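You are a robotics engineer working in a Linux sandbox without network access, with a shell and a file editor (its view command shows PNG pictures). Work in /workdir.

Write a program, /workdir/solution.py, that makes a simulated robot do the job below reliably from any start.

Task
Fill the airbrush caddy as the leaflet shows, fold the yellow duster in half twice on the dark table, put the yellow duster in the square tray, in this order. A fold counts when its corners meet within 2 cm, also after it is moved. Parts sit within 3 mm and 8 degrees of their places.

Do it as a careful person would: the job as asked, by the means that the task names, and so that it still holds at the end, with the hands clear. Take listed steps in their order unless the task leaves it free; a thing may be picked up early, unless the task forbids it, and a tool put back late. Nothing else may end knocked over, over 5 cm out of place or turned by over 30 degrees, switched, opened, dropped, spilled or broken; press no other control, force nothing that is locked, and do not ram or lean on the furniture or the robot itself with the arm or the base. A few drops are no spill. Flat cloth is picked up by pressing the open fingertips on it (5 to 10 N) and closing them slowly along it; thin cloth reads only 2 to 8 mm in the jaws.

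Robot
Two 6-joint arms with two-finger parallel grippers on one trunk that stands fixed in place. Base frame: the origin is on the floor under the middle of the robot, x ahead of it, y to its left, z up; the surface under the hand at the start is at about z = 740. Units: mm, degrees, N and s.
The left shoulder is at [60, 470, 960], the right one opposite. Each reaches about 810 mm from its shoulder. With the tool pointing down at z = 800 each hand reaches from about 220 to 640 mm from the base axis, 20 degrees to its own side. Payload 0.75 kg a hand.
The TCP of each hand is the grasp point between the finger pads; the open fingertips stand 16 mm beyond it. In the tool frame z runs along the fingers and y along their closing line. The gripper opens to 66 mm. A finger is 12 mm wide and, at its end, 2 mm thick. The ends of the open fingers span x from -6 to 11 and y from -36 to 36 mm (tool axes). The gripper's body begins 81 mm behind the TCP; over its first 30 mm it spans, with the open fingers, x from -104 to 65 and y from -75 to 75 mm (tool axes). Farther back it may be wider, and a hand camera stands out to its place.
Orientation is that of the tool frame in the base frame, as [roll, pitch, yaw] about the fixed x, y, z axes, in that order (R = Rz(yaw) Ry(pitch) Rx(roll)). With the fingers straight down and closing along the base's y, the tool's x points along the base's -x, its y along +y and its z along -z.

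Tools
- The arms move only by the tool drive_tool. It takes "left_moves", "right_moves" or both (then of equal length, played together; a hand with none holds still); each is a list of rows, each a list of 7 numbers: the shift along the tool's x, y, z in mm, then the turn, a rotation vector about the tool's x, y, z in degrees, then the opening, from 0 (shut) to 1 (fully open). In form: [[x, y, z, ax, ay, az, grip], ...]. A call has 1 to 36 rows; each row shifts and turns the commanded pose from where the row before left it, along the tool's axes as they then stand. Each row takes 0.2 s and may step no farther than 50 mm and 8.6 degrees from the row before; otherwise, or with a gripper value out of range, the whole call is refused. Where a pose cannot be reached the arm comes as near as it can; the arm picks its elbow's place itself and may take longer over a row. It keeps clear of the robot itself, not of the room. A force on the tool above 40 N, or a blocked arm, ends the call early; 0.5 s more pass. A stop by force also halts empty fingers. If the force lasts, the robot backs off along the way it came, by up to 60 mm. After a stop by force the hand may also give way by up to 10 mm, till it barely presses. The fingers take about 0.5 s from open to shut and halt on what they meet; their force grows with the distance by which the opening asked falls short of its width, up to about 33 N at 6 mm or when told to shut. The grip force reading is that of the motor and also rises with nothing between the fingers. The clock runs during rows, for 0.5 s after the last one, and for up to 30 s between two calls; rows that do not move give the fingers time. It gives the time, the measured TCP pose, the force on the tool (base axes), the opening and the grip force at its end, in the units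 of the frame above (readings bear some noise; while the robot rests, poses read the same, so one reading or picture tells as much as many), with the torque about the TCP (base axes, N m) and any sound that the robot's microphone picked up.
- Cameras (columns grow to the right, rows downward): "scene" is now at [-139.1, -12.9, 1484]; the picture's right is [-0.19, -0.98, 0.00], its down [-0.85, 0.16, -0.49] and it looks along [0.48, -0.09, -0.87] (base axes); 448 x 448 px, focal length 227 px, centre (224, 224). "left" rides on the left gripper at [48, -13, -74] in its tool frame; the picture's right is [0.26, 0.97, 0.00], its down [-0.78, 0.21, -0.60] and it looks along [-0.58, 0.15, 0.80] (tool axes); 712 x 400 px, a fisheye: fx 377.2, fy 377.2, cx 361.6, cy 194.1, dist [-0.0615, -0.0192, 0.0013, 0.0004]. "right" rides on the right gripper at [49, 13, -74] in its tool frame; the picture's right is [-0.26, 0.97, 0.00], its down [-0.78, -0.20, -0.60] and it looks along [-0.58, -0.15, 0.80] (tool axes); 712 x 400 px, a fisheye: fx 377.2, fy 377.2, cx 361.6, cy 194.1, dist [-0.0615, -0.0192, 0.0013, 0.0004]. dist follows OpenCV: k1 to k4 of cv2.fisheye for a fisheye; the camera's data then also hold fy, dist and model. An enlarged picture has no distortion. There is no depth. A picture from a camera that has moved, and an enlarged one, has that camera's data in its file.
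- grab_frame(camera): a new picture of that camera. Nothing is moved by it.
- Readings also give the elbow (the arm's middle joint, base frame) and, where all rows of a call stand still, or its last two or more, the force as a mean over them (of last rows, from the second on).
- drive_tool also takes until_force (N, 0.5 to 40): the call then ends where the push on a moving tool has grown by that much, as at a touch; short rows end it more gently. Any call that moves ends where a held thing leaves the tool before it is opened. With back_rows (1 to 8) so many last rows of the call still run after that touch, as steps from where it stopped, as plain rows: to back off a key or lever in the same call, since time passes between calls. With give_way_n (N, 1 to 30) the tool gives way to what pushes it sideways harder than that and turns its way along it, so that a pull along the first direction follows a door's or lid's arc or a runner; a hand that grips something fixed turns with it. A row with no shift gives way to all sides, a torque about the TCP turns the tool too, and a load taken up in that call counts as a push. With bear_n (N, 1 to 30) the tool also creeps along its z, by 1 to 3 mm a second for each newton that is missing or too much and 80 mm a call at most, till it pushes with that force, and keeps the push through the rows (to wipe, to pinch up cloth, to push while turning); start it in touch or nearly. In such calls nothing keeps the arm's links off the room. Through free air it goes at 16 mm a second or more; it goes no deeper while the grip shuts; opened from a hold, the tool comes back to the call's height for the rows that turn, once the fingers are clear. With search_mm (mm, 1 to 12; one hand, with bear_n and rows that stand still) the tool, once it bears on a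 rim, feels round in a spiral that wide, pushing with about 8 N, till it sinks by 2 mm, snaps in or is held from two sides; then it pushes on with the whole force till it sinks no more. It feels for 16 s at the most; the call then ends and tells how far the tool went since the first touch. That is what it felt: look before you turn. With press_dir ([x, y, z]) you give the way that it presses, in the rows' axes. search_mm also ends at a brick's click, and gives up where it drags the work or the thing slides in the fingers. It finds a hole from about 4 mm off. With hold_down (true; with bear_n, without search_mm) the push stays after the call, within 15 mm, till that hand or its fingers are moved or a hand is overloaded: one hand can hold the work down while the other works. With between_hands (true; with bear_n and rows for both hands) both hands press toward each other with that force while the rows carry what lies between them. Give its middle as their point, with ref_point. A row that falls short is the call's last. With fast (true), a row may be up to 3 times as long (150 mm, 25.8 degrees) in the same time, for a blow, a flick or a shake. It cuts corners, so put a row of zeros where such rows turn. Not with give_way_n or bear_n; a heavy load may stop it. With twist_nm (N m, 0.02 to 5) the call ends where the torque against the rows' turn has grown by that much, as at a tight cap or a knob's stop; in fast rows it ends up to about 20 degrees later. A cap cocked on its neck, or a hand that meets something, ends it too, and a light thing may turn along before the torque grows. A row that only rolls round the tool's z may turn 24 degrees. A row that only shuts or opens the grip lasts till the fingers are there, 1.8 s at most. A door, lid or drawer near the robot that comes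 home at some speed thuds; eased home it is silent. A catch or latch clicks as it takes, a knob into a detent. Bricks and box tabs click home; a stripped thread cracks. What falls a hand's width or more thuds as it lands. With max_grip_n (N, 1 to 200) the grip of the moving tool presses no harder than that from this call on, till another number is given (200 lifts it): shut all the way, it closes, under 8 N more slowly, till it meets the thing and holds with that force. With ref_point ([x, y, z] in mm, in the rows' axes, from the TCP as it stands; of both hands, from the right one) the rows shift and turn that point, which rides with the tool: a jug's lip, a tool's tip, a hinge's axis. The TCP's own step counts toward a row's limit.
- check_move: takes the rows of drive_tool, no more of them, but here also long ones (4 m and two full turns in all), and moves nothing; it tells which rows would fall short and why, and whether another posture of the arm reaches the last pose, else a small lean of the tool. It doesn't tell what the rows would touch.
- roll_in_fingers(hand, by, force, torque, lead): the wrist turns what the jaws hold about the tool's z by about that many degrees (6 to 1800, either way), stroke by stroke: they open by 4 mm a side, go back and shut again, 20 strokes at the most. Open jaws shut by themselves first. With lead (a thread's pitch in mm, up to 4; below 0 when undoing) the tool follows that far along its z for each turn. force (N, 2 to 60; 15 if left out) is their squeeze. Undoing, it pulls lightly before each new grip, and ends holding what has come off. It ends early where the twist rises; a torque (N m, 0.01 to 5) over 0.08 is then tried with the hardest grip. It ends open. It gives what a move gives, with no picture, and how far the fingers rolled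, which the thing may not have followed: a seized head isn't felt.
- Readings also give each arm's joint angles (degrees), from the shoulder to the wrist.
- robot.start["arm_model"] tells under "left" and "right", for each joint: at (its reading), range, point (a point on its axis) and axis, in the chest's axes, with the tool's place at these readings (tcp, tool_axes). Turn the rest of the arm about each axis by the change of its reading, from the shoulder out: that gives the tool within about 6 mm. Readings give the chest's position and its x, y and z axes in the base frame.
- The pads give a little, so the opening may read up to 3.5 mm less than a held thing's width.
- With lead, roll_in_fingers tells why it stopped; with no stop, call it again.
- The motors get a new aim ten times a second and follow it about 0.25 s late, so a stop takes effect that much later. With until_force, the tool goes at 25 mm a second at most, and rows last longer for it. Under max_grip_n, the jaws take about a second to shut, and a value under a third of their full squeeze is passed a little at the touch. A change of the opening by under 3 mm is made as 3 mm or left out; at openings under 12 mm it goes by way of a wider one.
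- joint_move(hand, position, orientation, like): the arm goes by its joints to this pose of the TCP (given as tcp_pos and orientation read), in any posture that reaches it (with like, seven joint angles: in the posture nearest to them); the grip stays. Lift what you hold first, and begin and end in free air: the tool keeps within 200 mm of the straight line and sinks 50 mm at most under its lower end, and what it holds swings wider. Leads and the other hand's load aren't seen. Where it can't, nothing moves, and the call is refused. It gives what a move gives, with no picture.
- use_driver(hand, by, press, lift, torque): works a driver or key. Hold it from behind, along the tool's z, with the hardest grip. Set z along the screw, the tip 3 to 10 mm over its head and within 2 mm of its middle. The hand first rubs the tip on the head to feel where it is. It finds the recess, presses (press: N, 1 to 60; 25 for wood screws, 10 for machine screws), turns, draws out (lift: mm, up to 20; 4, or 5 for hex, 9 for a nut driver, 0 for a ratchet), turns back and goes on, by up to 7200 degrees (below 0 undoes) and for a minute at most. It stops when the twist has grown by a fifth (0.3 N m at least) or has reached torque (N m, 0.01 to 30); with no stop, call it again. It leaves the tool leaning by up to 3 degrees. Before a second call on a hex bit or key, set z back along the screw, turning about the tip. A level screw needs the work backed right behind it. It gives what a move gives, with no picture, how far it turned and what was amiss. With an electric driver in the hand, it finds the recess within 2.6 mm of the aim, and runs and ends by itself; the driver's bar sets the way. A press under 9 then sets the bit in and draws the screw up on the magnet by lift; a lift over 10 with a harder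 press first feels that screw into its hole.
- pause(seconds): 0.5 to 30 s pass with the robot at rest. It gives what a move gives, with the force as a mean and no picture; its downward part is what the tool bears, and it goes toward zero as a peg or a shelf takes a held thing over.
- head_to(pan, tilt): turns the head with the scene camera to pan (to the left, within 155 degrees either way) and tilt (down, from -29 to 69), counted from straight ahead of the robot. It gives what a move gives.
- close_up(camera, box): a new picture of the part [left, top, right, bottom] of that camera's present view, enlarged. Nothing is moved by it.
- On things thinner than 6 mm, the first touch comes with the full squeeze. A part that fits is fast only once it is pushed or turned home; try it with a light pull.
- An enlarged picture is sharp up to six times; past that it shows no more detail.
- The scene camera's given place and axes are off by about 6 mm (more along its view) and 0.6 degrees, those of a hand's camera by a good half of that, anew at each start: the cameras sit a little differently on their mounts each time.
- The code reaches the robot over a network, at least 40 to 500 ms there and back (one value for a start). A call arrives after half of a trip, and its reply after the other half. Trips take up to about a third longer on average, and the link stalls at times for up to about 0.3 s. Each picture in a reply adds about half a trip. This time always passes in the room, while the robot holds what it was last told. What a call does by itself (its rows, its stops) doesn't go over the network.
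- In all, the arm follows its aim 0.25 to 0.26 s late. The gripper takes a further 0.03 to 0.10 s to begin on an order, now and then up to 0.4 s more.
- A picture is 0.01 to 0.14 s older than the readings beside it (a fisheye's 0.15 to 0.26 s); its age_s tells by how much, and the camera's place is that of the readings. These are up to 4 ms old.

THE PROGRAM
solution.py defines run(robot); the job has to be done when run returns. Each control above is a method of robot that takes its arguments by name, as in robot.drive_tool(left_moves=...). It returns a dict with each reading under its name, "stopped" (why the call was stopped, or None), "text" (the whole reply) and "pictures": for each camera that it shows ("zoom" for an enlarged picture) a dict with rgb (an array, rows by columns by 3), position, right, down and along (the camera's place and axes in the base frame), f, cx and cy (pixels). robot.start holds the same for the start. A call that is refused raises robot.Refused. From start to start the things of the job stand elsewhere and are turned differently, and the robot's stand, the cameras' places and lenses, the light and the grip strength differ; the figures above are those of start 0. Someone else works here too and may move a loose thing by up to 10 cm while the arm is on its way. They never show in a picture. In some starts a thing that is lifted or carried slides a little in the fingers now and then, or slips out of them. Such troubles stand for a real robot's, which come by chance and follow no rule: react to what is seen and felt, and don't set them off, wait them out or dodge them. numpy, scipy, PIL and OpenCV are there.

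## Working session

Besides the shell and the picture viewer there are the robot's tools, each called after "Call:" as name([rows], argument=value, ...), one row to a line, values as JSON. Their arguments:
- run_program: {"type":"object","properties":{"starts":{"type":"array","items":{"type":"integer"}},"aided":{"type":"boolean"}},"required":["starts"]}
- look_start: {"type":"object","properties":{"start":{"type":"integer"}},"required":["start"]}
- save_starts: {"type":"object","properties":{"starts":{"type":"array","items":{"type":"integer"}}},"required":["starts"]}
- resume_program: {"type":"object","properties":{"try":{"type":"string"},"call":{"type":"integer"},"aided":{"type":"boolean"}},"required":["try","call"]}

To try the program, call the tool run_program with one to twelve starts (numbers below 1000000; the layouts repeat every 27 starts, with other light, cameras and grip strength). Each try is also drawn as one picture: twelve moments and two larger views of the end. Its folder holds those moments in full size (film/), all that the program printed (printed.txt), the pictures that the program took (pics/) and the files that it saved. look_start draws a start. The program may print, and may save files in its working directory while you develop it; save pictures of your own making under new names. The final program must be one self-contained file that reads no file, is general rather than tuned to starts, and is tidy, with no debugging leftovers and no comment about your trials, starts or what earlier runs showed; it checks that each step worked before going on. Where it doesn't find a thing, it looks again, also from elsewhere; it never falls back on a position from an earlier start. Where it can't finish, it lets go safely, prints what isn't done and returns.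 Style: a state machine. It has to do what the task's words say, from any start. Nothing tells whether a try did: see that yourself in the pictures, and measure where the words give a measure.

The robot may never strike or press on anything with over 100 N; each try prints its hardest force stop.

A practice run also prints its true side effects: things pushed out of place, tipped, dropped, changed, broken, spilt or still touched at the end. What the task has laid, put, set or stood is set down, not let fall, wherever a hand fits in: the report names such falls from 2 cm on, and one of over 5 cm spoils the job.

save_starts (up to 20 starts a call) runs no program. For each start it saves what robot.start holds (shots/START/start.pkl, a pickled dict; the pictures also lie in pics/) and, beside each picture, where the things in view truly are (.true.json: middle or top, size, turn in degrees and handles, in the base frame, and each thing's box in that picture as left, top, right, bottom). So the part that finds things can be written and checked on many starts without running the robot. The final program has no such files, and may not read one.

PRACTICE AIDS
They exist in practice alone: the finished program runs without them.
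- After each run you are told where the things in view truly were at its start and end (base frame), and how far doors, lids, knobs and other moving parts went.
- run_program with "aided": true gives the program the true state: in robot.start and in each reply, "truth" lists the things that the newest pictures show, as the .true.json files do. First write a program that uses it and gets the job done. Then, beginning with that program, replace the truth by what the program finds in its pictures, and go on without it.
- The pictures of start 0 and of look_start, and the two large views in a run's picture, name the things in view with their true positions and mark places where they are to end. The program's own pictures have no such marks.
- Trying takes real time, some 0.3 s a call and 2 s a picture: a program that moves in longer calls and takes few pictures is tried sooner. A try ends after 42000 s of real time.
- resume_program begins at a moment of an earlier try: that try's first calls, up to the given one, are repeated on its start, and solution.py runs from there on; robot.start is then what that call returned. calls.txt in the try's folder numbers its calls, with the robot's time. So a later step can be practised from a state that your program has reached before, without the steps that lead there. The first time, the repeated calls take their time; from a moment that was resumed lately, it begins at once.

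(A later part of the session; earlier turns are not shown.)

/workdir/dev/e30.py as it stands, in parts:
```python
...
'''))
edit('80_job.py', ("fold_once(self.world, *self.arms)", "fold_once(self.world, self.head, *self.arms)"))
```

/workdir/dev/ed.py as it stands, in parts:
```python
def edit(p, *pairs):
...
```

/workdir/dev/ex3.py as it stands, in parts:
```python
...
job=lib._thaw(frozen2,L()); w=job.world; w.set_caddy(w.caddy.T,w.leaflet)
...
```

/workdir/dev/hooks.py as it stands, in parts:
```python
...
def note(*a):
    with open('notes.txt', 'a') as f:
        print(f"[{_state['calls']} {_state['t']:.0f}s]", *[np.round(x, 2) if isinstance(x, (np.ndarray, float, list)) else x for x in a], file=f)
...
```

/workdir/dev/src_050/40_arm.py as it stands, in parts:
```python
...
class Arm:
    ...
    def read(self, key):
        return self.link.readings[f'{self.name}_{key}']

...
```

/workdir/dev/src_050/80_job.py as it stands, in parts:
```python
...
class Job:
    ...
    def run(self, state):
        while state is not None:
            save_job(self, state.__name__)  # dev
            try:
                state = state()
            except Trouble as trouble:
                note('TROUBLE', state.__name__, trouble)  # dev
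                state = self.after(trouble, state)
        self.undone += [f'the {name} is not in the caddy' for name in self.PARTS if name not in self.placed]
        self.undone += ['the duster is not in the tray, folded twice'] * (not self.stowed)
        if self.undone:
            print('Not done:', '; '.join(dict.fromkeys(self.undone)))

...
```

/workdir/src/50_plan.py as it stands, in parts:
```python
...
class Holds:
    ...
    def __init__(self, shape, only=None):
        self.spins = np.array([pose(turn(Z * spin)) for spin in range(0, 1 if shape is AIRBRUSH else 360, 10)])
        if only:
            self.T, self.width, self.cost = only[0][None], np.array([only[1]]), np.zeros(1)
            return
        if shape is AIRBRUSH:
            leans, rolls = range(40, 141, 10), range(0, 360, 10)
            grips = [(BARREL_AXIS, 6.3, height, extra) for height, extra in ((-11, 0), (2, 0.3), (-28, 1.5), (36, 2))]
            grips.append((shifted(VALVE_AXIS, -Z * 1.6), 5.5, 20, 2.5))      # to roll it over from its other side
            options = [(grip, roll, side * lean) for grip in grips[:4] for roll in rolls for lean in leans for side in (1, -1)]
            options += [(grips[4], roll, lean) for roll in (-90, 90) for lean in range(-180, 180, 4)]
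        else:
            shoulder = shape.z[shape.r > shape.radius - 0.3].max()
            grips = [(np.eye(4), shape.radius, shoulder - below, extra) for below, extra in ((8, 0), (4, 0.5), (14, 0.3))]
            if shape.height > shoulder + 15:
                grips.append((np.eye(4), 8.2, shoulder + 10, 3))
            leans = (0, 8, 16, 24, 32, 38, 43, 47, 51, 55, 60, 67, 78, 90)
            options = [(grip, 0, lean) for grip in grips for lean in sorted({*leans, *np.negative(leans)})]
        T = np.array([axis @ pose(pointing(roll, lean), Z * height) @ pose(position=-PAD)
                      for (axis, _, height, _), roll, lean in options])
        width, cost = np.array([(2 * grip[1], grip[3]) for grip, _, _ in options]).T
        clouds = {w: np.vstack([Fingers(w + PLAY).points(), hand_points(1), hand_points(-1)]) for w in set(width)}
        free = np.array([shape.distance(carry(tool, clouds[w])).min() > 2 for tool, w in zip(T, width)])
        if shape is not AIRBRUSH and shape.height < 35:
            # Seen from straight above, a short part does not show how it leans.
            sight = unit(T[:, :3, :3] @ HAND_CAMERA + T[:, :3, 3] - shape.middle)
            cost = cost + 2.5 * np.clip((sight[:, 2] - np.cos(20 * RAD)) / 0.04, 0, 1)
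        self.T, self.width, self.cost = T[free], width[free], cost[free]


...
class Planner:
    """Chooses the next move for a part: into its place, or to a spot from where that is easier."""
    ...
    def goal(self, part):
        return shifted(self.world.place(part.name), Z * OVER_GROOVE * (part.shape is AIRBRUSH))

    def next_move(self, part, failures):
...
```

```bash
cd /workdir/dev; python - <<'EOF'
from ed import edit
edit('50_plan.py',
('55, 60, 67, 78, 90)\n','55, 60, 67, 78, 90, 108, 125, 140)      # past 90 only to move it as it lies\n'))
s=open('ex3.py').read()
s+='''
import time; t=time.time()
m=Planner(w,job.arms).next_move(p,0); print(m.cost,m.arm.name,m.final,m.pick[:3,2],m.goal[:3,3],m.goal[:3,2],time.time()-t)
'''
open('ex3.py','w').write(s)
EOF
python ex3.py 2>&1 | cut -c1-200 | grep -v "^\[" ; grep -n "lying = " -A3 ../src/50_plan.py
```

```text
caddy [544.77 197.7  750.  ] -174 [('yellow paint bottle', array([436., -54., 771.])), ('large colour cup', array([551., -25., 753.]))]
left [inf inf inf inf inf]
588 29 88 23 0
right [10.35 11.08 18.08 33.31 33.91]
588 66 88 35 19
32.90373841717387 right False [ 0.57  0.   -0.82] [354.48  61.57 763.  ] [0. 1. 0.] 5.6579859256744385
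243:        lying = part.T[2, 2] < (-0.9 if part.shape is AIRBRUSH else 0.3)
244-        for as_it_lies, (spot, spot_cost) in itertools.product((False, True)[:1 + lying], world.free_spots(part.name)):
245-            for rest, releases in self.rests(part, spot, as_it_lies):
246-                if floor + spot_cost + 1.5 + 12 * as_it_lies > best.cost:
```

```bash
cd /workdir/dev; python - <<'EOF'
from ed import edit
edit('80_job.py',
("""                note('TROUBLE', state.__name__, trouble)  # dev
""","""                note('TROUBLE', state.__name__, trouble)  # dev
                print(f'Setback in {state.__name__}: {trouble}.')
"""))
EOF
python build.py util c11 v; time timeout 280 python dry8.py "Pinch.left_behind=lambda *a:0; View.visible=lambda s,p,o:np.ones(len(p),bool)" 0,18,26 2>&1 | tail -8 | cut -c1-200; python build.py; python lint.py | cut -c1-200; rm -rf src_053; cp -r ../src src_053
```

```text
2991 lines
0 (422, -174) [20,0,[10,46,-35],[-2,32,133]][24,-16,4,0] v[-29,188,170] | [-4,[-17,33,161]][-4,0] v[218,167] | [0,[9,81,-50]][0,0] vNone 248 8
18 (422, 27) [16,4,[18,29,-57],[-4,58,153]][16,-4,8,4] v[-33,183,185] | [-4,[-16,40,162]][-4,0] v[218,177] | [4,[11,84,-45]][4,0] vNone 248 10
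26 (522, -124) [20,4,[15,50,-52],[-5,53,134]][28,-24,12,4] v[-31,183,169] | [-4,[-13,37,148]][-4,0] v[218,176] | [4,[9,82,-53]][4,0] vNone 250 8
2783 lines
unused local __init__ faint
unused local distance points
unused local edges eye
unused local edges step
unused local points inner
unused local points outer
unused local points x
unused local edges eye
unused local edges step
unused local edges back
unused local edges front
unused local edges inner
unused local edges outer
unused local edges far
unused local edges tip
unused local hand_points side
unused local colour_match normals
unused local __init__ gx
unused local __init__ gy
unused local fit others
unused local align tangents
unused local align T
unused local align reaches
unused local search pivot
unused local survey left
unused local survey top
unused local balance pixels
unused local leaflet_edge z
unused local right_way_up others
unused local matches best
unused local edges eye
unused local edges step
unused local sensitivity now
unused local straight twist
unused local levers q
unused local levers point
unused local drive relax
unused local settle point
unused local settle within
unused local settle weights
unused local others name
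unused local off_walls points
unused local free_spots middle
unused local __init__ leans
unused local __init__ rolls
unused local __init__ clouds
unused local rests sunk
unused local rid spot_cost
unused local clear_above arm
unused local frame_round margin
unused local frame_round points
unused local withdraw world
unused local inspect pads
unused local seat short
unused local through legs
unused local through twist
unused local go turned
unused local go play
unused local press force
unused local shutting start
unused local shutting most
unused local let_go T
unused local let_go way
unused local missing parts
unused local missing misled
unused globals ['run']
unused attrs []
long lines [(908, 137), (1058, 139), (1641, 141), (1765, 138), (2078, 152), (2281, 138)]
[]
real	0m26.879s
user	0m26.408s
sys	0m0.431s
```

Call:
run_program(starts=[20656,20685,20713,20742,20771,20799,20828,20858,20887,20916,20945,20975])

```text
start 20656: the program ran to its end; ended at 1117 s after 508 calls; force stops 0; side effects: none; picture: runs/053_start20656/film.png
truly, at the start (base frame, mm): airbrush middle [367.0, 180.0, 756.0], turned -90.0 degrees; red paint bottle middle [316.0, 195.0, 771.0], turned 13.0 degrees; yellow paint bottle middle [316.0, 246.0, 771.0], turned 88.0 degrees; blue paint bottle middle [476.0, -33.0, 772.0], turned 122.0 degrees; green paint bottle middle [444.0, 105.0, 781.0], turned -148.0 degrees; cleaner bottle middle [377.0, 46.0, 784.0], turned 100.0 degrees; large colour cup middle [419.0, -16.0, 756.0], turned -78.0 degrees; small colour cup middle [384.0, 356.0, 753.0], turned -165.0 degrees; moisture trap middle [456.0, 150.0, 772.0], turned -75.0 degrees; brass hose coupler middle [429.0, 13.0, 748.0], turned -12.0 degrees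; nozzle pot middle [570.0, 43.0, 764.0], turned -48.0 degrees; needle oil bottle middle [451.0, 352.0, 761.0], turned -93.0 degrees; yellow duster middle [472.0, -123.0, 741.0], its own corners [[605.0, -260.0, 741.0], [609.0, 1.0, 741.0], [346.0, 8.0, 741.0], [342.0, -253.0, 741.0]], 100% lying open; dark table top [550.0, -100.0, 740.0], turned -90.0 degrees; square tray top [471.0, -395.0, 744.0], turned 90.0 degrees; airbrush project board middle [511.0, 190.0, 745.0], turned -90.0 degrees
truly, at the end (base frame, mm): airbrush middle [551.0, 190.0, 765.0], turned -90.0 degrees; red paint bottle middle [652.0, 232.0, 790.0], turned 83.0 degrees; yellow paint bottle middle [652.0, 186.0, 790.0], turned -141.0 degrees; blue paint bottle middle [652.0, 138.0, 790.0], turned 154.0 degrees; green paint bottle middle [652.0, 92.0, 790.0], turned -17.0 degrees; cleaner bottle middle [651.0, 284.0, 793.0], turned 131.0 degrees; small colour cup middle [606.0, 245.0, 772.0], turned 155.0 degrees; moisture trap middle [605.0, 205.0, 781.0], turned -54.0 degrees; brass hose coupler middle [606.0, 165.0, 774.0], turned 51.0 degrees; nozzle pot middle [606.0, 127.0, 773.0], turned -107.0 degrees; yellow duster middle [467.0, -395.0, 750.0], its own corners [[399.0, -333.0, 745.0], [398.0, -335.0, 747.0], [406.0, -340.0, 749.0], [402.0, -349.0, 745.0]], 26% lying open; dark table top [550.0, -100.0, 740.0], turned -90.0 degrees; square tray top [471.0, -395.0, 744.0], turned 90.0 degrees; square tray middle [471.0, -395.0, 751.0], turned -90.0 degrees
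Setback in fill: the fingers do not get round the cleaner bottle.

start 20685: the program ran to its end; ended at 1596 s after 784 calls; force stops 0; side effects: none; picture: runs/053_start20685/film.png
truly, at the start (base frame, mm): airbrush middle [342.0, 180.0, 756.0], turned -97.0 degrees; red paint bottle middle [504.0, -108.0, 772.0], turned 118.0 degrees; yellow paint bottle middle [496.0, 88.0, 781.0], turned 78.0 degrees; blue paint bottle middle [468.0, 14.0, 781.0], turned -123.0 degrees; green paint bottle middle [348.0, 11.0, 781.0], turned -152.0 degrees; cleaner bottle middle [342.0, -49.0, 775.0], turned -89.0 degrees; large colour cup middle [475.0, 307.0, 758.0], turned -17.0 degrees; small colour cup middle [407.0, 123.0, 763.0], turned -8.0 degrees; moisture trap middle [488.0, 134.0, 772.0], turned -47.0 degrees; brass hose coupler middle [425.0, 196.0, 765.0], turned 23.0 degrees; nozzle pot middle [444.0, -72.0, 755.0], turned -129.0 degrees; needle oil bottle middle [318.0, 76.0, 761.0], turned 23.0 degrees; yellow duster middle [472.0, -174.0, 741.0], its own corners [[605.0, -310.0, 741.0], [609.0, -50.0, 741.0], [346.0, -43.0, 741.0], [342.0, -303.0, 741.0]], 100% lying open; dark table top [550.0, -150.0, 740.0], turned -90.0 degrees; square tray top [471.0, -445.0, 744.0], turned 90.0 degrees; airbrush project board middle [511.0, 140.0, 745.0], turned -90.0 degrees
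truly, at the end (base frame, mm): airbrush middle [551.0, 140.0, 765.0], turned -90.0 degrees; red paint bottle middle [651.0, 183.0, 790.0], turned 107.0 degrees; yellow paint bottle middle [652.0, 135.0, 790.0], turned 148.0 degrees; blue paint bottle middle [652.0, 88.0, 790.0], turned -63.0 degrees; green paint bottle middle [651.0, 42.0, 790.0], turned -82.0 degrees; cleaner bottle middle [651.0, 234.0, 793.0], turned 14.0 degrees; large colour cup middle [606.0, 237.0, 774.0], turned -129.0 degrees; small colour cup middle [606.0, 194.0, 772.0], turned -8.0 degrees; moisture trap middle [604.0, 156.0, 781.0], turned -26.0 degrees; brass hose coupler middle [606.0, 115.0, 774.0], turned 173.0 degrees; nozzle pot middle [604.0, 78.0, 773.0], turned -98.0 degrees; needle oil bottle middle [604.0, 38.0, 780.0], turned 123.0 degrees; yellow duster middle [471.0, -458.0, 750.0], its own corners [[400.0, -413.0, 746.0], [390.0, -401.0, 745.0], [408.0, -399.0, 747.0], [411.0, -417.0, 745.0]], 27% lying open; dark table top [550.0, -150.0, 740.0], turned -90.0 degrees; square tray top [471.0, -445.0, 744.0], turned 90.0 degrees; square tray middle [471.0, -445.0, 751.0], turned -90.0 degrees
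Setback in fill: the fingers do not get round the large colour cup.
Setback in fill: the cleaner bottle is not where it was expected.
Setback in fill: the cleaner bottle is not where it was seen.
Setback in fill: the cleaner bottle is not where it was seen.
Setback in fill: the cleaner bottle is not where it was seen.
Setback in fill: the cleaner bottle is not where it was seen.
Setback in fill: the cleaner bottle is not where it was seen.
Setback in fill: the cleaner bottle is not where it was seen.

start 20713: the program ran to its end; ended at 908 s after 431 calls; force stops 0; side effects: none; picture: runs/053_start20713/film.png
truly, at the start (base frame, mm): airbrush middle [317.0, 230.0, 756.0], turned -90.0 degrees; red paint bottle middle [498.0, 13.0, 772.0], turned -20.0 degrees; yellow paint bottle middle [405.0, 8.0, 772.0], turned 119.0 degrees; blue paint bottle middle [423.0, 69.0, 772.0], turned 170.0 degrees; green paint bottle middle [265.0, 248.0, 771.0], turned -6.0 degrees; cleaner bottle middle [322.0, 115.0, 784.0], turned 62.0 degrees; large colour cup middle [412.0, 200.0, 765.0], turned 35.0 degrees; small colour cup middle [266.0, 77.0, 753.0], turned 106.0 degrees; moisture trap middle [327.0, 406.0, 762.0], turned -132.0 degrees; brass hose coupler middle [356.0, 4.0, 756.0], turned 89.0 degrees; nozzle pot middle [404.0, 150.0, 764.0], turned -168.0 degrees; needle oil bottle middle [458.0, 404.0, 761.0], turned -77.0 degrees; yellow duster middle [422.0, -74.0, 741.0], its own corners [[555.0, -210.0, 741.0], [559.0, 50.0, 741.0], [296.0, 57.0, 741.0], [292.0, -203.0, 741.0]], 100% lying open; dark table top [500.0, -50.0, 740.0], turned -90.0 degrees; square tray top [421.0, -345.0, 744.0], turned 90.0 degrees; airbrush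 project board middle [461.0, 240.0, 745.0], turned -90.0 degrees
truly, at the end (base frame, mm): airbrush middle [502.0, 239.0, 765.0], turned -90.0 degrees; red paint bottle middle [602.0, 282.0, 790.0], turned 30.0 degrees; yellow paint bottle middle [600.0, 237.0, 790.0], turned 149.0 degrees; blue paint bottle middle [601.0, 188.0, 790.0], turned -153.0 degrees; green paint bottle middle [601.0, 141.0, 790.0], turned 54.0 degrees; cleaner bottle middle [601.0, 333.0, 793.0], turned 82.0 degrees; large colour cup middle [555.0, 337.0, 774.0], turned 65.0 degrees; small colour cup middle [555.0, 295.0, 772.0], turned 106.0 degrees; moisture trap middle [556.0, 254.0, 781.0], turned -143.0 degrees; brass hose coupler middle [556.0, 215.0, 774.0], turned 82.0 degrees; nozzle pot middle [556.0, 177.0, 773.0], turned 26.0 degrees; needle oil bottle middle [554.0, 139.0, 780.0], turned -97.0 degrees; yellow duster middle [422.0, -358.0, 751.0], its own corners [[349.0, -303.0, 746.0], [346.0, -306.0, 748.0], [353.0, -310.0, 750.0], [360.0, -309.0, 745.0]], 25% lying open; dark table top [500.0, -50.0, 740.0], turned -90.0 degrees; square tray top [421.0, -345.0, 744.0], turned 90.0 degrees; square tray middle [421.0, -345.0, 751.0], turned -90.0 degrees
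Setback in fill: the nozzle pot is not where it was expected.

start 20742: the program ran to its end; ended at 1220 s after 517 calls; force stops 0; side effects: none; picture: runs/053_start20742/film.png
truly, at the start (base frame, mm): airbrush middle [294.0, 365.0, 761.0], turned 73.0 degrees; red paint bottle middle [469.0, 473.0, 752.0], turned -178.0 degrees; yellow paint bottle middle [521.0, 456.0, 771.0], turned 176.0 degrees; blue paint bottle middle [302.0, 251.0, 781.0], turned -114.0 degrees; green paint bottle middle [545.0, 77.0, 773.0], turned 147.0 degrees; cleaner bottle middle [433.0, 314.0, 784.0], turned -84.0 degrees; large colour cup middle [316.0, 142.0, 765.0], turned 34.0 degrees; small colour cup middle [380.0, 417.0, 763.0], turned 47.0 degrees; moisture trap middle [420.0, 481.0, 750.0], turned -2.0 degrees; brass hose coupler middle [350.0, 211.0, 765.0], turned -104.0 degrees; nozzle pot middle [394.0, 57.0, 755.0], turned -60.0 degrees; needle oil bottle middle [421.0, -42.0, 762.0], turned 143.0 degrees; yellow duster middle [422.0, -24.0, 741.0], its own corners [[555.0, -160.0, 741.0], [559.0, 100.0, 741.0], [296.0, 107.0, 741.0], [292.0, -153.0, 741.0]], 100% lying open; dark table top [500.0, 0.0, 740.0], turned -90.0 degrees; square tray top [421.0, -295.0, 744.0], turned 90.0 degrees; caddy leaflet middle [653.0, -96.0, 885.0], turned -89.0 degrees
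truly, at the end (base frame, mm): airbrush middle [503.0, 289.0, 765.0], turned -90.0 degrees; red paint bottle middle [603.0, 333.0, 790.0], turned 59.0 degrees; yellow paint bottle middle [602.0, 285.0, 790.0], turned 137.0 degrees; blue paint bottle middle [602.0, 239.0, 790.0], turned -93.0 degrees; green paint bottle middle [602.0, 192.0, 790.0], turned 178.0 degrees; cleaner bottle middle [602.0, 383.0, 793.0], turned -94.0 degrees; large colour cup middle [556.0, 387.0, 774.0], turned 74.0 degrees; small colour cup middle [555.0, 344.0, 772.0], turned -3.0 degrees; moisture trap middle [556.0, 305.0, 781.0], turned 123.0 degrees; brass hose coupler middle [555.0, 266.0, 774.0], turned -113.0 degrees; nozzle pot middle [556.0, 227.0, 773.0], turned -60.0 degrees; needle oil bottle middle [556.0, 187.0, 780.0], turned 173.0 degrees; yellow duster middle [416.0, -293.0, 749.0], its own corners [[347.0, -227.0, 746.0], [345.0, -238.0, 748.0], [345.0, -255.0, 750.0], [352.0, -240.0, 745.0]], 27% lying open; dark table top [500.0, 0.0, 740.0], turned -90.0 degrees; square tray top [421.0, -295.0, 744.0], turned 90.0 degrees; square tray middle [421.0, -295.0, 751.0], turned -90.0 degrees
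Setback in fill: the fingers do not get round the needle oil bottle.
Setback in fill: the fingers do not get round the needle oil bottle.

start 20771: the program ran to its end; ended at 1095 s after 486 calls; force stops 0; side effects: none; picture: runs/053_start20771/film.png
truly, at the start (base frame, mm): airbrush middle [375.0, 286.0, 749.0], turned -106.0 degrees; red paint bottle middle [473.0, 459.0, 781.0], turned 117.0 degrees; yellow paint bottle middle [490.0, 392.0, 781.0], turned 104.0 degrees; blue paint bottle middle [367.0, 432.0, 771.0], turned -125.0 degrees; green paint bottle middle [496.0, 218.0, 781.0], turned 61.0 degrees; cleaner bottle middle [451.0, 127.0, 775.0], turned -111.0 degrees; large colour cup middle [609.0, 507.0, 759.0], turned 78.0 degrees; small colour cup middle [548.0, 417.0, 763.0], turned -55.0 degrees; moisture trap middle [571.0, 115.0, 763.0], turned 170.0 degrees; brass hose coupler middle [413.0, 400.0, 765.0], turned 34.0 degrees; needle oil bottle middle [395.0, 485.0, 771.0], turned -95.0 degrees; yellow duster middle [522.0, 26.0, 741.0], its own corners [[655.0, -110.0, 741.0], [659.0, 150.0, 741.0], [396.0, 157.0, 741.0], [392.0, -103.0, 741.0]], 100% lying open; dark table top [600.0, 50.0, 740.0], turned -90.0 degrees; square tray top [521.0, -245.0, 744.0], turned 90.0 degrees; airbrush project board middle [561.0, 340.0, 745.0], turned -90.0 degrees; airbrush caddy middle [652.0, 340.0, 760.0], turned -90.0 degrees
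truly, at the end (base frame, mm): airbrush middle [601.0, 340.0, 765.0], turned -90.0 degrees; red paint bottle middle [702.0, 383.0, 790.0], turned -66.0 degrees; yellow paint bottle middle [701.0, 336.0, 790.0], turned -105.0 degrees; blue paint bottle middle [702.0, 289.0, 790.0], turned 45.0 degrees; green paint bottle middle [701.0, 242.0, 790.0], turned -138.0 degrees; cleaner bottle middle [702.0, 435.0, 793.0], turned 149.0 degrees; large colour cup middle [656.0, 438.0, 774.0], turned 81.0 degrees; small colour cup middle [656.0, 395.0, 772.0], turned -84.0 degrees; brass hose coupler middle [656.0, 316.0, 774.0], turned 4.0 degrees; needle oil bottle middle [655.0, 239.0, 780.0], turned -84.0 degrees; yellow duster middle [514.0, -243.0, 749.0], its own corners [[446.0, -173.0, 747.0], [446.0, -189.0, 749.0], [451.0, -200.0, 750.0], [450.0, -186.0, 745.0]], 26% lying open; dark table top [600.0, 50.0, 740.0], turned -90.0 degrees; square tray top [521.0, -245.0, 744.0], turned 90.0 degrees; airbrush project board middle [561.0, 340.0, 745.0], turned -90.0 degrees
Setback in fill: the move was stopped: stopped in row 6 (left hand): the held thing left the tool; the commanded pose is now the measured one.

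start 20799: the program ran to its end; ended at 1091 s after 507 calls; force stops 0; side effects: none; picture: runs/053_start20799/film.png
truly, at the start (base frame, mm): airbrush middle [367.0, 280.0, 756.0], turned -90.0 degrees; red paint bottle middle [457.0, 21.0, 772.0], turned -84.0 degrees; yellow paint bottle middle [348.0, 454.0, 771.0], turned 22.0 degrees; blue paint bottle middle [578.0, 48.0, 772.0], turned 101.0 degrees; green paint bottle middle [343.0, 403.0, 781.0], turned -169.0 degrees; cleaner bottle middle [441.0, 305.0, 784.0], turned 92.0 degrees; large colour cup middle [458.0, 417.0, 765.0], turned -55.0 degrees; small colour cup middle [389.0, 63.0, 754.0], turned -71.0 degrees; moisture trap middle [430.0, 216.0, 772.0], turned 159.0 degrees; nozzle pot middle [439.0, 364.0, 764.0], turned -116.0 degrees; needle oil bottle middle [527.0, 462.0, 748.0], turned 0.0 degrees; yellow duster middle [472.0, -23.0, 741.0], its own corners [[605.0, -160.0, 741.0], [609.0, 101.0, 741.0], [346.0, 108.0, 741.0], [342.0, -153.0, 741.0]], 100% lying open; dark table top [549.0, 0.0, 740.0], turned -90.0 degrees; square tray top [471.0, -295.0, 744.0], turned 90.0 degrees; square tray middle [471.0, -295.0, 751.0], turned -90.0 degrees; airbrush project board middle [511.0, 290.0, 745.0], turned -90.0 degrees
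truly, at the end (base frame, mm): airbrush middle [550.0, 291.0, 765.0], turned -90.0 degrees; red paint bottle middle [650.0, 334.0, 790.0], turned -44.0 degrees; yellow paint bottle middle [651.0, 287.0, 790.0], turned 135.0 degrees; blue paint bottle middle [652.0, 239.0, 790.0], turned 101.0 degrees; green paint bottle middle [651.0, 193.0, 790.0], turned 21.0 degrees; cleaner bottle middle [651.0, 383.0, 793.0], turned 112.0 degrees; large colour cup middle [606.0, 388.0, 774.0], turned -56.0 degrees; small colour cup middle [604.0, 345.0, 772.0], turned -80.0 degrees; moisture trap middle [606.0, 304.0, 781.0], turned 179.0 degrees; nozzle pot middle [605.0, 227.0, 773.0], turned -131.0 degrees; needle oil bottle middle [604.0, 189.0, 780.0], turned -128.0 degrees; yellow duster middle [476.0, -296.0, 750.0], its own corners [[413.0, -232.0, 745.0], [412.0, -231.0, 746.0], [421.0, -233.0, 748.0], [416.0, -246.0, 745.0]], 26% lying open; dark table top [549.0, 0.0, 740.0], turned -90.0 degrees; square tray top [471.0, -295.0, 744.0], turned 90.0 degrees; square tray middle [471.0, -295.0, 751.0], turned -90.0 degrees; airbrush project board middle [511.0, 290.0, 745.0], turned -90.0 degrees
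Setback in fill: the large colour cup has turned in the fingers.
Setback in fill: the fingers do not get round the blue paint bottle.

start 20828: the program ran to its end; ended at 891 s after 355 calls; force stops 1, the hardest at 40 N; side effects: caddy pot is still touched; picture: runs/053_start20828/film.png
truly, at the start (base frame, mm): airbrush middle [417.0, 280.0, 756.0], turned -90.0 degrees; red paint bottle middle [481.0, 341.0, 781.0], turned -172.0 degrees; yellow paint bottle middle [540.0, 427.0, 781.0], turned -89.0 degrees; blue paint bottle middle [514.0, 163.0, 781.0], turned -106.0 degrees; green paint bottle middle [473.0, 277.0, 781.0], turned 43.0 degrees; cleaner bottle middle [402.0, 422.0, 784.0], turned -4.0 degrees; large colour cup middle [415.0, 141.0, 765.0], turned 93.0 degrees; small colour cup middle [359.0, 381.0, 748.0], turned -90.0 degrees; moisture trap middle [545.0, 377.0, 772.0], turned 58.0 degrees; brass hose coupler middle [589.0, 28.0, 756.0], turned -141.0 degrees; nozzle pot middle [364.0, 314.0, 754.0], turned 160.0 degrees; yellow duster middle [522.0, -23.0, 741.0], its own corners [[655.0, -160.0, 741.0], [659.0, 101.0, 741.0], [396.0, 108.0, 741.0], [392.0, -153.0, 741.0]], 100% lying open; dark table top [599.0, 0.0, 740.0], turned -90.0 degrees; square tray top [521.0, -295.0, 744.0], turned 90.0 degrees; airbrush project board middle [561.0, 290.0, 745.0], turned -90.0 degrees; airbrush caddy middle [652.0, 290.0, 760.0], turned -90.0 degrees
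truly, at the end (base frame, mm): airbrush middle [602.0, 286.0, 765.0], turned -90.0 degrees; red paint bottle middle [481.0, 341.0, 781.0], turned -172.0 degrees; blue paint bottle middle [514.0, 163.0, 781.0], turned -106.0 degrees; green paint bottle middle [508.0, 254.0, 762.0], turned 57.0 degrees; cleaner bottle middle [402.0, 422.0, 784.0], turned -2.0 degrees; large colour cup middle [655.0, 385.0, 774.0], turned 57.0 degrees; small colour cup middle [446.0, 412.0, 763.0], turned 58.0 degrees; moisture trap middle [656.0, 301.0, 781.0], turned 48.0 degrees; nozzle pot middle [672.0, 214.0, 862.0], turned -143.0 degrees; needle oil bottle middle [655.0, 186.0, 780.0], turned -56.0 degrees; yellow duster middle [522.0, -23.0, 741.0], its own corners [[655.0, -160.0, 741.0], [659.0, 101.0, 741.0], [396.0, 108.0, 741.0], [392.0, -153.0, 741.0]], 100% lying open; dark table top [599.0, 0.0, 740.0], turned -90.0 degrees; square tray top [521.0, -295.0, 744.0], turned 90.0 degrees; airbrush caddy middle [652.0, 287.0, 760.0], turned -90.0 degrees; airbrush project board middle [561.0, 290.0, 745.0], turned -90.0 degrees; caddy leaflet middle [741.0, -93.0, 885.0], turned -90.0 degrees
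Setback in fill: the move was stopped: a pose was not reached.
Setback in fill: the move was stopped: a pose was not reached.
Setback in fill: the move was stopped: a pose was not reached.
Setback in fill: the move was stopped: a pose was not reached.
Setback in fill: the small colour cup is not where it was expected.
Setback in fill: no way to take the small colour cup.
Setback in fill: no way to take the small colour cup.
Setback in fill: the large colour cup has turned in the fingers.
Setback in fill: the fingers do not get round the needle oil bottle.
Setback in fill: the move was stopped: stopped in row 3 (left hand): the force on the tool passed its limit at 40 N (the readings are from after the stop); the commanded pose is now the measured one.
Setback in free_hands: a pose is out of reach.
Setback in free_hands: a pose is out of reach.
Setback in free_hands: a pose is out of reach.
Setback in free_hands: a pose is out of reach.
Setback in free_hands: a pose is out of reach.
Not done: a pose is out of reach; the small colour cup is not in the caddy; the nozzle pot is not in the caddy; the brass hose coupler is not in the caddy; the cleaner bottle is not in the caddy; the green paint bottle is not in the caddy; the blue paint bottle is not in the caddy; the yellow paint bottle is not in the caddy; the red paint bottle is not in the caddy; the duster is not in the tray, folded twice

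start 20858: the program ran to its end; ended at 978 s after 470 calls; force stops 0; side effects: none; picture: runs/053_start20858/film.png
truly, at the start (base frame, mm): airbrush middle [298.0, 142.0, 756.0], turned -70.0 degrees; red paint bottle middle [325.0, 249.0, 781.0], turned 1.0 degrees; yellow paint bottle middle [391.0, 252.0, 781.0], turned -156.0 degrees; blue paint bottle middle [459.0, -16.0, 772.0], turned 64.0 degrees; green paint bottle middle [267.0, 399.0, 771.0], turned 64.0 degrees; cleaner bottle middle [293.0, 465.0, 774.0], turned 166.0 degrees; large colour cup middle [399.0, 326.0, 765.0], turned 127.0 degrees; small colour cup middle [510.0, 22.0, 754.0], turned -69.0 degrees; moisture trap middle [505.0, 64.0, 763.0], turned -29.0 degrees; brass hose coupler middle [321.0, 343.0, 765.0], turned -13.0 degrees; nozzle pot middle [265.0, 297.0, 750.0], turned 92.0 degrees; needle oil bottle middle [384.0, 439.0, 771.0], turned 89.0 degrees; yellow duster middle [422.0, -23.0, 741.0], its own corners [[555.0, -160.0, 741.0], [559.0, 101.0, 741.0], [296.0, 108.0, 741.0], [292.0, -153.0, 741.0]], 100% lying open; dark table top [499.0, 0.0, 740.0], turned -90.0 degrees; square tray top [421.0, -295.0, 744.0], turned 90.0 degrees; airbrush project board middle [461.0, 290.0, 745.0], turned -90.0 degrees
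truly, at the end (base frame, mm): airbrush middle [503.0, 290.0, 765.0], turned -90.0 degrees; red paint bottle middle [601.0, 332.0, 790.0], turned 1.0 degrees; yellow paint bottle middle [601.0, 286.0, 790.0], turned -146.0 degrees; blue paint bottle middle [601.0, 238.0, 790.0], turned 95.0 degrees; green paint bottle middle [601.0, 193.0, 790.0], turned -176.0 degrees; cleaner bottle middle [602.0, 384.0, 793.0], turned 135.0 degrees; large colour cup middle [555.0, 388.0, 774.0], turned 137.0 degrees; brass hose coupler middle [555.0, 266.0, 774.0], turned -24.0 degrees; nozzle pot middle [556.0, 227.0, 773.0], turned 98.0 degrees; needle oil bottle middle [556.0, 187.0, 780.0], turned 70.0 degrees; yellow duster middle [428.0, -293.0, 750.0], its own corners [[365.0, -229.0, 747.0], [369.0, -228.0, 748.0], [372.0, -233.0, 750.0], [371.0, -233.0, 745.0]], 25% lying open; dark table top [499.0, 0.0, 740.0], turned -90.0 degrees; square tray top [421.0, -295.0, 744.0], turned 90.0 degrees; square tray middle [421.0, -295.0, 751.0], turned -90.0 degrees; airbrush project board middle [461.0, 290.0, 745.0], turned -90.0 degrees; airbrush caddy middle [552.0, 290.0, 760.0], turned -90.0 degrees
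Setback in fill: the small colour cup has turned in the fingers.
Setback in fill: the fingers do not get round the blue paint bottle.

start 20887: the program ran to its end; ended at 911 s after 436 calls; force stops 0; side effects: none; picture: runs/053_start20887/film.png
truly, at the start (base frame, mm): airbrush middle [367.0, 180.0, 756.0], turned -90.0 degrees; red paint bottle middle [464.0, 151.0, 781.0], turned 56.0 degrees; yellow paint bottle middle [417.0, 138.0, 781.0], turned 158.0 degrees; blue paint bottle middle [484.0, 235.0, 781.0], turned -47.0 degrees; green paint bottle middle [324.0, -27.0, 771.0], turned -138.0 degrees; cleaner bottle middle [439.0, -40.0, 775.0], turned 8.0 degrees; large colour cup middle [359.0, 323.0, 765.0], turned 8.0 degrees; small colour cup middle [427.0, 87.0, 763.0], turned -70.0 degrees; moisture trap middle [458.0, -87.0, 763.0], turned -7.0 degrees; brass hose coupler middle [474.0, 354.0, 755.0], turned 0.0 degrees; nozzle pot middle [462.0, 294.0, 764.0], turned 111.0 degrees; needle oil bottle middle [313.0, 296.0, 761.0], turned -18.0 degrees; yellow duster middle [476.0, -143.0, 741.0], its own corners [[611.0, -278.0, 741.0], [611.0, -18.0, 741.0], [349.0, -14.0, 741.0], [348.0, -274.0, 741.0]], 100% lying open; dark table top [550.0, -100.0, 740.0], turned -90.0 degrees; square tray top [471.0, -395.0, 744.0], turned 90.0 degrees; caddy leaflet middle [702.0, -197.0, 885.0], turned -88.0 degrees
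truly, at the end (base frame, mm): airbrush middle [552.0, 189.0, 765.0], turned -90.0 degrees; red paint bottle middle [651.0, 232.0, 790.0], turned 74.0 degrees; yellow paint bottle middle [652.0, 187.0, 790.0], turned -72.0 degrees; blue paint bottle middle [651.0, 140.0, 790.0], turned 52.0 degrees; green paint bottle middle [652.0, 91.0, 790.0], turned 1.0 degrees; cleaner bottle middle [652.0, 284.0, 793.0], turned 37.0 degrees; large colour cup middle [606.0, 287.0, 774.0], turned 16.0 degrees; small colour cup middle [606.0, 244.0, 772.0], turned -52.0 degrees; moisture trap middle [606.0, 205.0, 781.0], turned 102.0 degrees; brass hose coupler middle [606.0, 166.0, 774.0], turned -31.0 degrees; nozzle pot middle [605.0, 129.0, 773.0], turned 112.0 degrees; needle oil bottle middle [606.0, 88.0, 780.0], turned 120.0 degrees; yellow duster middle [467.0, -400.0, 751.0], its own corners [[394.0, -346.0, 746.0], [390.0, -349.0, 747.0], [400.0, -346.0, 749.0], [404.0, -354.0, 745.0]], 25% lying open; dark table top [550.0, -100.0, 740.0], turned -90.0 degrees; square tray top [471.0, -395.0, 744.0], turned 90.0 degrees; square tray middle [471.0, -395.0, 751.0], turned -90.0 degrees
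Setback in fill: the small colour cup has turned in the fingers.

start 20916: the program ran to its end; ended at 864 s after 407 calls; force stops 0; side effects: none; picture: runs/053_start20916/film.png
truly, at the start (base frame, mm): airbrush middle [317.0, 330.0, 756.0], turned -90.0 degrees; red paint bottle middle [480.0, 44.0, 772.0], turned -36.0 degrees; yellow paint bottle middle [273.0, 446.0, 771.0], turned -77.0 degrees; blue paint bottle middle [278.0, 490.0, 771.0], turned 6.0 degrees; green paint bottle middle [381.0, 398.0, 781.0], turned -90.0 degrees; cleaner bottle middle [395.0, 286.0, 784.0], turned 175.0 degrees; large colour cup middle [421.0, 218.0, 765.0], turned -87.0 degrees; small colour cup middle [494.0, 193.0, 763.0], turned -126.0 degrees; moisture trap middle [450.0, 417.0, 772.0], turned -36.0 degrees; brass hose coupler middle [301.0, 208.0, 765.0], turned 42.0 degrees; nozzle pot middle [524.0, 137.0, 756.0], turned -26.0 degrees; needle oil bottle middle [323.0, 489.0, 771.0], turned -45.0 degrees; yellow duster middle [422.0, 27.0, 741.0], its own corners [[555.0, -110.0, 741.0], [559.0, 151.0, 741.0], [296.0, 158.0, 741.0], [292.0, -103.0, 741.0]], 100% lying open; dark table top [499.0, 50.0, 740.0], turned -90.0 degrees; square tray top [421.0, -245.0, 744.0], turned 90.0 degrees; airbrush project board middle [461.0, 340.0, 745.0], turned -90.0 degrees
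truly, at the end (base frame, mm): airbrush middle [500.0, 339.0, 765.0], turned -90.0 degrees; red paint bottle middle [601.0, 383.0, 790.0], turned 5.0 degrees; yellow paint bottle middle [601.0, 335.0, 790.0], turned -105.0 degrees; blue paint bottle middle [600.0, 290.0, 790.0], turned -73.0 degrees; green paint bottle middle [602.0, 242.0, 790.0], turned -98.0 degrees; cleaner bottle middle [602.0, 433.0, 793.0], turned 176.0 degrees; large colour cup middle [555.0, 439.0, 774.0], turned -56.0 degrees; small colour cup middle [556.0, 394.0, 772.0], turned -157.0 degrees; moisture trap middle [556.0, 354.0, 781.0], turned -35.0 degrees; brass hose coupler middle [555.0, 317.0, 774.0], turned 43.0 degrees; nozzle pot middle [555.0, 278.0, 773.0], turned -14.0 degrees; needle oil bottle middle [556.0, 238.0, 780.0], turned -84.0 degrees; yellow duster middle [424.0, -254.0, 749.0], its own corners [[364.0, -180.0, 746.0], [363.0, -189.0, 748.0], [373.0, -196.0, 750.0], [365.0, -192.0, 745.0]], 26% lying open; dark table top [499.0, 50.0, 740.0], turned -90.0 degrees; square tray top [421.0, -245.0, 744.0], turned 90.0 degrees; airbrush project board middle [461.0, 340.0, 745.0], turned -90.0 degrees

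start 20945: the program ran to its end; ended at 1085 s after 488 calls; force stops 0; side effects: none; picture: runs/053_start20945/film.png
truly, at the start (base frame, mm): airbrush middle [317.0, 129.0, 753.0], turned 63.0 degrees; red paint bottle middle [397.0, 170.0, 781.0], turned -97.0 degrees; yellow paint bottle middle [309.0, 319.0, 781.0], turned 121.0 degrees; blue paint bottle middle [444.0, 280.0, 781.0], turned -140.0 degrees; green paint bottle middle [267.0, 267.0, 771.0], turned 22.0 degrees; cleaner bottle middle [453.0, -23.0, 775.0], turned -22.0 degrees; large colour cup middle [339.0, 254.0, 765.0], turned -85.0 degrees; small colour cup middle [443.0, 59.0, 754.0], turned -114.0 degrees; moisture trap middle [338.0, 367.0, 772.0], turned -84.0 degrees; brass hose coupler middle [266.0, 409.0, 755.0], turned -58.0 degrees; nozzle pot middle [515.0, 110.0, 750.0], turned 9.0 degrees; needle oil bottle middle [404.0, 270.0, 771.0], turned 70.0 degrees; yellow duster middle [422.0, -23.0, 741.0], its own corners [[555.0, -160.0, 741.0], [559.0, 101.0, 741.0], [296.0, 108.0, 741.0], [292.0, -153.0, 741.0]], 100% lying open; dark table top [499.0, 0.0, 740.0], turned -90.0 degrees; square tray top [421.0, -295.0, 744.0], turned 90.0 degrees; airbrush project board middle [461.0, 290.0, 745.0], turned -90.0 degrees
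truly, at the end (base frame, mm): airbrush middle [502.0, 290.0, 765.0], turned -90.0 degrees; red paint bottle middle [600.0, 334.0, 790.0], turned -96.0 degrees; yellow paint bottle middle [601.0, 287.0, 790.0], turned 132.0 degrees; blue paint bottle middle [602.0, 240.0, 790.0], turned -138.0 degrees; green paint bottle middle [601.0, 193.0, 790.0], turned 23.0 degrees; cleaner bottle middle [601.0, 384.0, 793.0], turned 18.0 degrees; large colour cup middle [555.0, 388.0, 774.0], turned -55.0 degrees; small colour cup middle [554.0, 346.0, 772.0], turned -122.0 degrees; moisture trap middle [554.0, 306.0, 781.0], turned -84.0 degrees; brass hose coupler middle [556.0, 265.0, 774.0], turned -98.0 degrees; nozzle pot middle [556.0, 228.0, 773.0], turned 6.0 degrees; needle oil bottle middle [556.0, 187.0, 780.0], turned 61.0 degrees; yellow duster middle [426.0, -299.0, 751.0], its own corners [[364.0, -233.0, 745.0], [364.0, -234.0, 747.0], [371.0, -236.0, 749.0], [367.0, -246.0, 745.0]], 25% lying open; dark table top [499.0, 0.0, 740.0], turned -90.0 degrees; square tray top [421.0, -295.0, 744.0], turned 90.0 degrees; square tray middle [421.0, -295.0, 751.0], turned -90.0 degrees

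start 20975: the program ran to its end; ended at 1045 s after 449 calls; force stops 0; side effects: none; picture: runs/053_start20975/film.png
truly, at the start (base frame, mm): airbrush middle [317.0, 180.0, 756.0], turned -90.0 degrees; red paint bottle middle [365.0, -14.0, 772.0], turned -128.0 degrees; yellow paint bottle middle [270.0, 295.0, 771.0], turned -51.0 degrees; blue paint bottle middle [387.0, 103.0, 781.0], turned 137.0 degrees; green paint bottle middle [356.0, 374.0, 752.0], turned 178.0 degrees; cleaner bottle middle [376.0, 286.0, 784.0], turned -169.0 degrees; large colour cup middle [500.0, 2.0, 754.0], turned -176.0 degrees; small colour cup middle [433.0, 192.0, 763.0], turned 153.0 degrees; moisture trap middle [355.0, 57.0, 772.0], turned 80.0 degrees; brass hose coupler middle [270.0, 338.0, 755.0], turned 123.0 degrees; nozzle pot middle [454.0, 249.0, 764.0], turned -111.0 degrees; needle oil bottle middle [264.0, 115.0, 761.0], turned -151.0 degrees; yellow duster middle [422.0, -124.0, 741.0], its own corners [[555.0, -260.0, 741.0], [559.0, 0.0, 741.0], [296.0, 7.0, 741.0], [292.0, -253.0, 741.0]], 100% lying open; dark table top [500.0, -100.0, 740.0], turned -90.0 degrees; square tray top [421.0, -395.0, 744.0], turned 90.0 degrees; airbrush project board middle [461.0, 190.0, 745.0], turned -90.0 degrees
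truly, at the end (base frame, mm): airbrush middle [501.0, 190.0, 765.0], turned -90.0 degrees; red paint bottle middle [602.0, 232.0, 790.0], turned -98.0 degrees; yellow paint bottle middle [601.0, 185.0, 790.0], turned 99.0 degrees; blue paint bottle middle [600.0, 138.0, 790.0], turned 169.0 degrees; green paint bottle middle [602.0, 91.0, 790.0], turned 67.0 degrees; cleaner bottle middle [602.0, 284.0, 793.0], turned -160.0 degrees; large colour cup middle [556.0, 288.0, 774.0], turned 57.0 degrees; small colour cup middle [555.0, 245.0, 772.0], turned 123.0 degrees; moisture trap middle [556.0, 204.0, 781.0], turned 100.0 degrees; brass hose coupler middle [555.0, 166.0, 774.0], turned 143.0 degrees; nozzle pot middle [556.0, 127.0, 773.0], turned -111.0 degrees; needle oil bottle middle [556.0, 88.0, 780.0], turned -62.0 degrees; yellow duster middle [422.0, -391.0, 749.0], its own corners [[369.0, -317.0, 746.0], [360.0, -327.0, 747.0], [358.0, -337.0, 747.0], [377.0, -319.0, 745.0]], 27% lying open; dark table top [500.0, -100.0, 740.0], turned -90.0 degrees; square tray top [421.0, -395.0, 744.0], turned 90.0 degrees; square tray middle [421.0, -395.0, 751.0], turned -90.0 degrees
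```

```bash
cd /workdir/dev; ls ../runs/053_start20828; sed -n 1,400p ../runs/053_start20828/calls.txt | awk '{printf "%s:%s:%s ", $1,$2,substr($4,1,1)}' | cut -c1-1500; echo; cat an54.py | head -40; python an20.py 050 "" | cut -c1-230
```

```text
calls.txt
film
film.png
pics
printed.txt
solution.py
1:1.9:j 2:4.1:j 3:5.3:h 4:5.4:c 5:5.5:c 6:5.7:c 7:5.8:c 8:5.9:c 9:6.0:c 10:40.0:d 11:40.1:c 12:40.4:c 13:53.2:d 14:53.3:c 15:58.5:d 16:62.7:d 17:62.7:c 18:70.3:d 19:70.4:c 20:96.2:d 21:96.3:c 22:109.8:d 23:109.9:c 24:111.7:d 25:112.9:d 26:114.1:d 27:114.2:c 28:116.1:d 29:118.3:d 30:123.9:d 31:124.0:c 32:126.5:d 33:126.6:c 34:128.5:d 35:129.6:d 36:130.8:d 37:132.0:d 38:133.3:d 39:135.3:d 40:137.1:d 41:137.2:c 42:143.6:d 43:143.7:c 44:145.3:d 45:145.3:c 46:147.5:d 47:149.7:d 48:153.5:d 49:153.6:c 50:155.7:d 51:155.8:c 52:157.8:d 53:159.8:d 54:161.3:d 55:163.6:d 56:165.8:d 57:165.8:c 58:170.6:d 59:170.7:c 60:180.4:d 61:184.6:d 62:184.6:c 63:186.2:d 64:187.4:d 65:188.6:d 66:189.7:d 67:189.8:c 68:191.1:d 69:194.0:d 70:194.8:j 71:199.6:d 72:204.2:d 73:205.3:h 74:205.4:c 75:205.5:c 76:205.6:c 77:205.7:c 78:205.8:c 79:206.0:c 80:232.4:d 81:232.5:c 82:242.3:d 83:245.5:d 84:247.7:d 85:248.5:j 86:252.9:d 87:257.3:d 88:258.4:h 89:258.4:c 90:258.6:c 91:258.7:c 92:258.8:c 93:258.9:c 94:259.0:c 95:289.1:d 96:289.1:c 97:299.8:d 98:303.0:d 99:305.1:d 100:306.0:j 101:310.4:d 102:314.8:d 103:315.9:h 104:315.9:c 105:316.0:c 106:316.2:c 107:316.3:c 108:316.4:c 109:316.5:c 110:342.8:d 111:342.9:c 112:351.8:d 113:356.0:d 114:356.1:c 115:357.5:d 116:358.3:d 117:361.1:d 118:361.9:j 119:366.5:d 120:371.1:d 121:372.2:h 122:372.3:c 123:372.4:c 124:372.5:c 125:372.6:c 126:372.7:c 127:372.9:c 128:401.2:d 129:401.2:c 130:411.5:d 131:415.6:d 132:415.7:c 133:417.1:d 134:418.3:d 135:419.6:d 136:420.7:d 137:42

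from an9 import *
import itertools
rows=[]
for pat in sys.argv[1].split(','):
  for d in runs(pat):
    R=recs(d); 
    g={}
    n2=sum(r['tag']=='2 before' for r in R)
    for r in R:
        if r['c'] is not None and r['tag'] not in g: g[r['tag']]=r
    if n2!=1 or not all(k in g for k in('2 left','quarter','2 half down','half')): continue
    tip=g['2 laid']['tips'][1] if '2 laid' in g else None
    rows.append((d[-13:],g))
def spread(c): return np.linalg.norm(c[:,None]-c,axis=-1).max()
print(len(rows))
for name,g in rows:
    h=g['half']['c']; hd=g['2 half down']['c']; L=g['2 left']['c']; Q=g['quarter']['c']; tip=g['2 laid']['tips'][1]
    tw=g['2 towed']['c'] if '2 towed' in g else hd
    print(name[:3],name[-4:],'n',v((h[2]-h[1])[:2]),'f',v((h[3]-h[0])[:2]),'tow',v(tw[3]-tw[0]),'hd',v(hd[3]-hd[0]),'L',v((L[3]-L[0])[:2]),v((L[1]-L[0])[:2]),v((L[2]-L[0])[:2]),'Q',v((Q[1]-Q[0])[:2]),v((Q[2]-Q[0])[:2]),'tip',v((tip-L[0])[:2]),f'{spread(L):.0f} {spread(Q):.0f}', f"{spread(g['stowed']['c']):.0f}" if 'stowed' in g else '')
== 0346
    half n(10,5) f(-3,15) | e(5,57) | L (13,5)(2,1)(8,0) ALL 14 | Q (13,5)(2,-2)(8,-5) ALL 14 | tip(93,68) j3.4 | S (12,7)(3,-2)(16,-6) ALL 17
== 0375
    half n(12,5) f(-3,17) | e(0,61) | L (4,25)(12,1)(23,4) ALL 28 | Q (5,24)(12,1)(29,-10) ALL 42 | tip(96,68) j5.3 | S (-5,24)(16,2)(32,-3) ALL 46
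== 0406
    half n(3,10) f(-7,13) | e(1,58) | L (12,3)(-3,6)(2,20) ALL 20 | Q (13,3)(-3,4)(0,10) ALL 16 | tip(81,71) j3.2 | S (10,9)(2,-2)(1,6) ALL 14
== 0437
    half n(11,7) f(-3,16) | e(1,57) | L (3,12)(-2,13)(7,4) ALL 13 | Q (3,12)(-2,11)(7,-1) ALL 15 | tip(96,56) j3.1 | S (1,9)(0,9)(14,2) ALL 16
== 0452
    half n(8,4) f(-4,13) | e(-1,59) | L (13,1)(3,4)(7,3) ALL 13 | Q (13,0)(1,3)(5,-3) ALL 13 | tip(96,66) j3.7 | S (12,4)(1,1)(6,0) ALL 13
== 0476
    half n(9,9) f(-1,17) | e(2,55) | L (13,3)(4,0)(7,10) ALL 13 | Q (12,3)(4,0)(5,9) ALL 12 | tip(85,86) j3.6 | S (10,7)(6,0)(1,12) ALL 13
== 0512
    half n(8,6) f(-3,15) | e(-2,54) | L (9,5)(-3,4)(0,13) ALL 14 | Q (9,4)(-4,6)(0,2) ALL 13 | tip(81,77) j3.1 | S (1,9)(-8,-1)(-6,1) ALL 14
== 0520
    half n(10,6) f(-5,16) | e(2,58) | L (13,2)(3,15)(1,7) ALL 20 | Q (13,2)(2,14)(-1,7) ALL 16 | tip(95,60) j3.1 | S (13,4)(-1,8)(-2,10) ALL 17
== 0554
    half n(10,6) f(-4,15) | e(1,58) | L (11,3)(0,7)(4,13) ALL 14 | Q (11,3)(-2,8)(2,3) ALL 14 | tip(78,82) j3.1 | S (4,9)(-7,8)(-6,11) ALL 14
== 0596
    half n(11,9) f(-5,15) | e(3,56) | L (15,3)(4,1)(12,12) ALL 17 | Q (15,3)(4,-2)(13,-1) ALL 15 | tip(102,56) j3.1 | S (0,9)(7,-6)(16,-7) ALL 23
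== 0613
    half n(8,9) f(-5,15) | e(-0,56) | L (15,1)(4,0)(12,5) ALL 15 | Q (14,1)(4,-3)(10,0) ALL 14 | tip(107,59) j4.0 | S (10,5)(5,-4)(7,4) ALL 11
== 0633
    half n(14,6) f(-6,16) | e(0,60) | L (10,8)(-6,8)(-2,10) ALL 16 | Q (9,8)(-7,6)(-3,6) ALL 16 | tip(74,78) j3.9 | S (2,12)(-10,2)(-8,10) ALL 16
```

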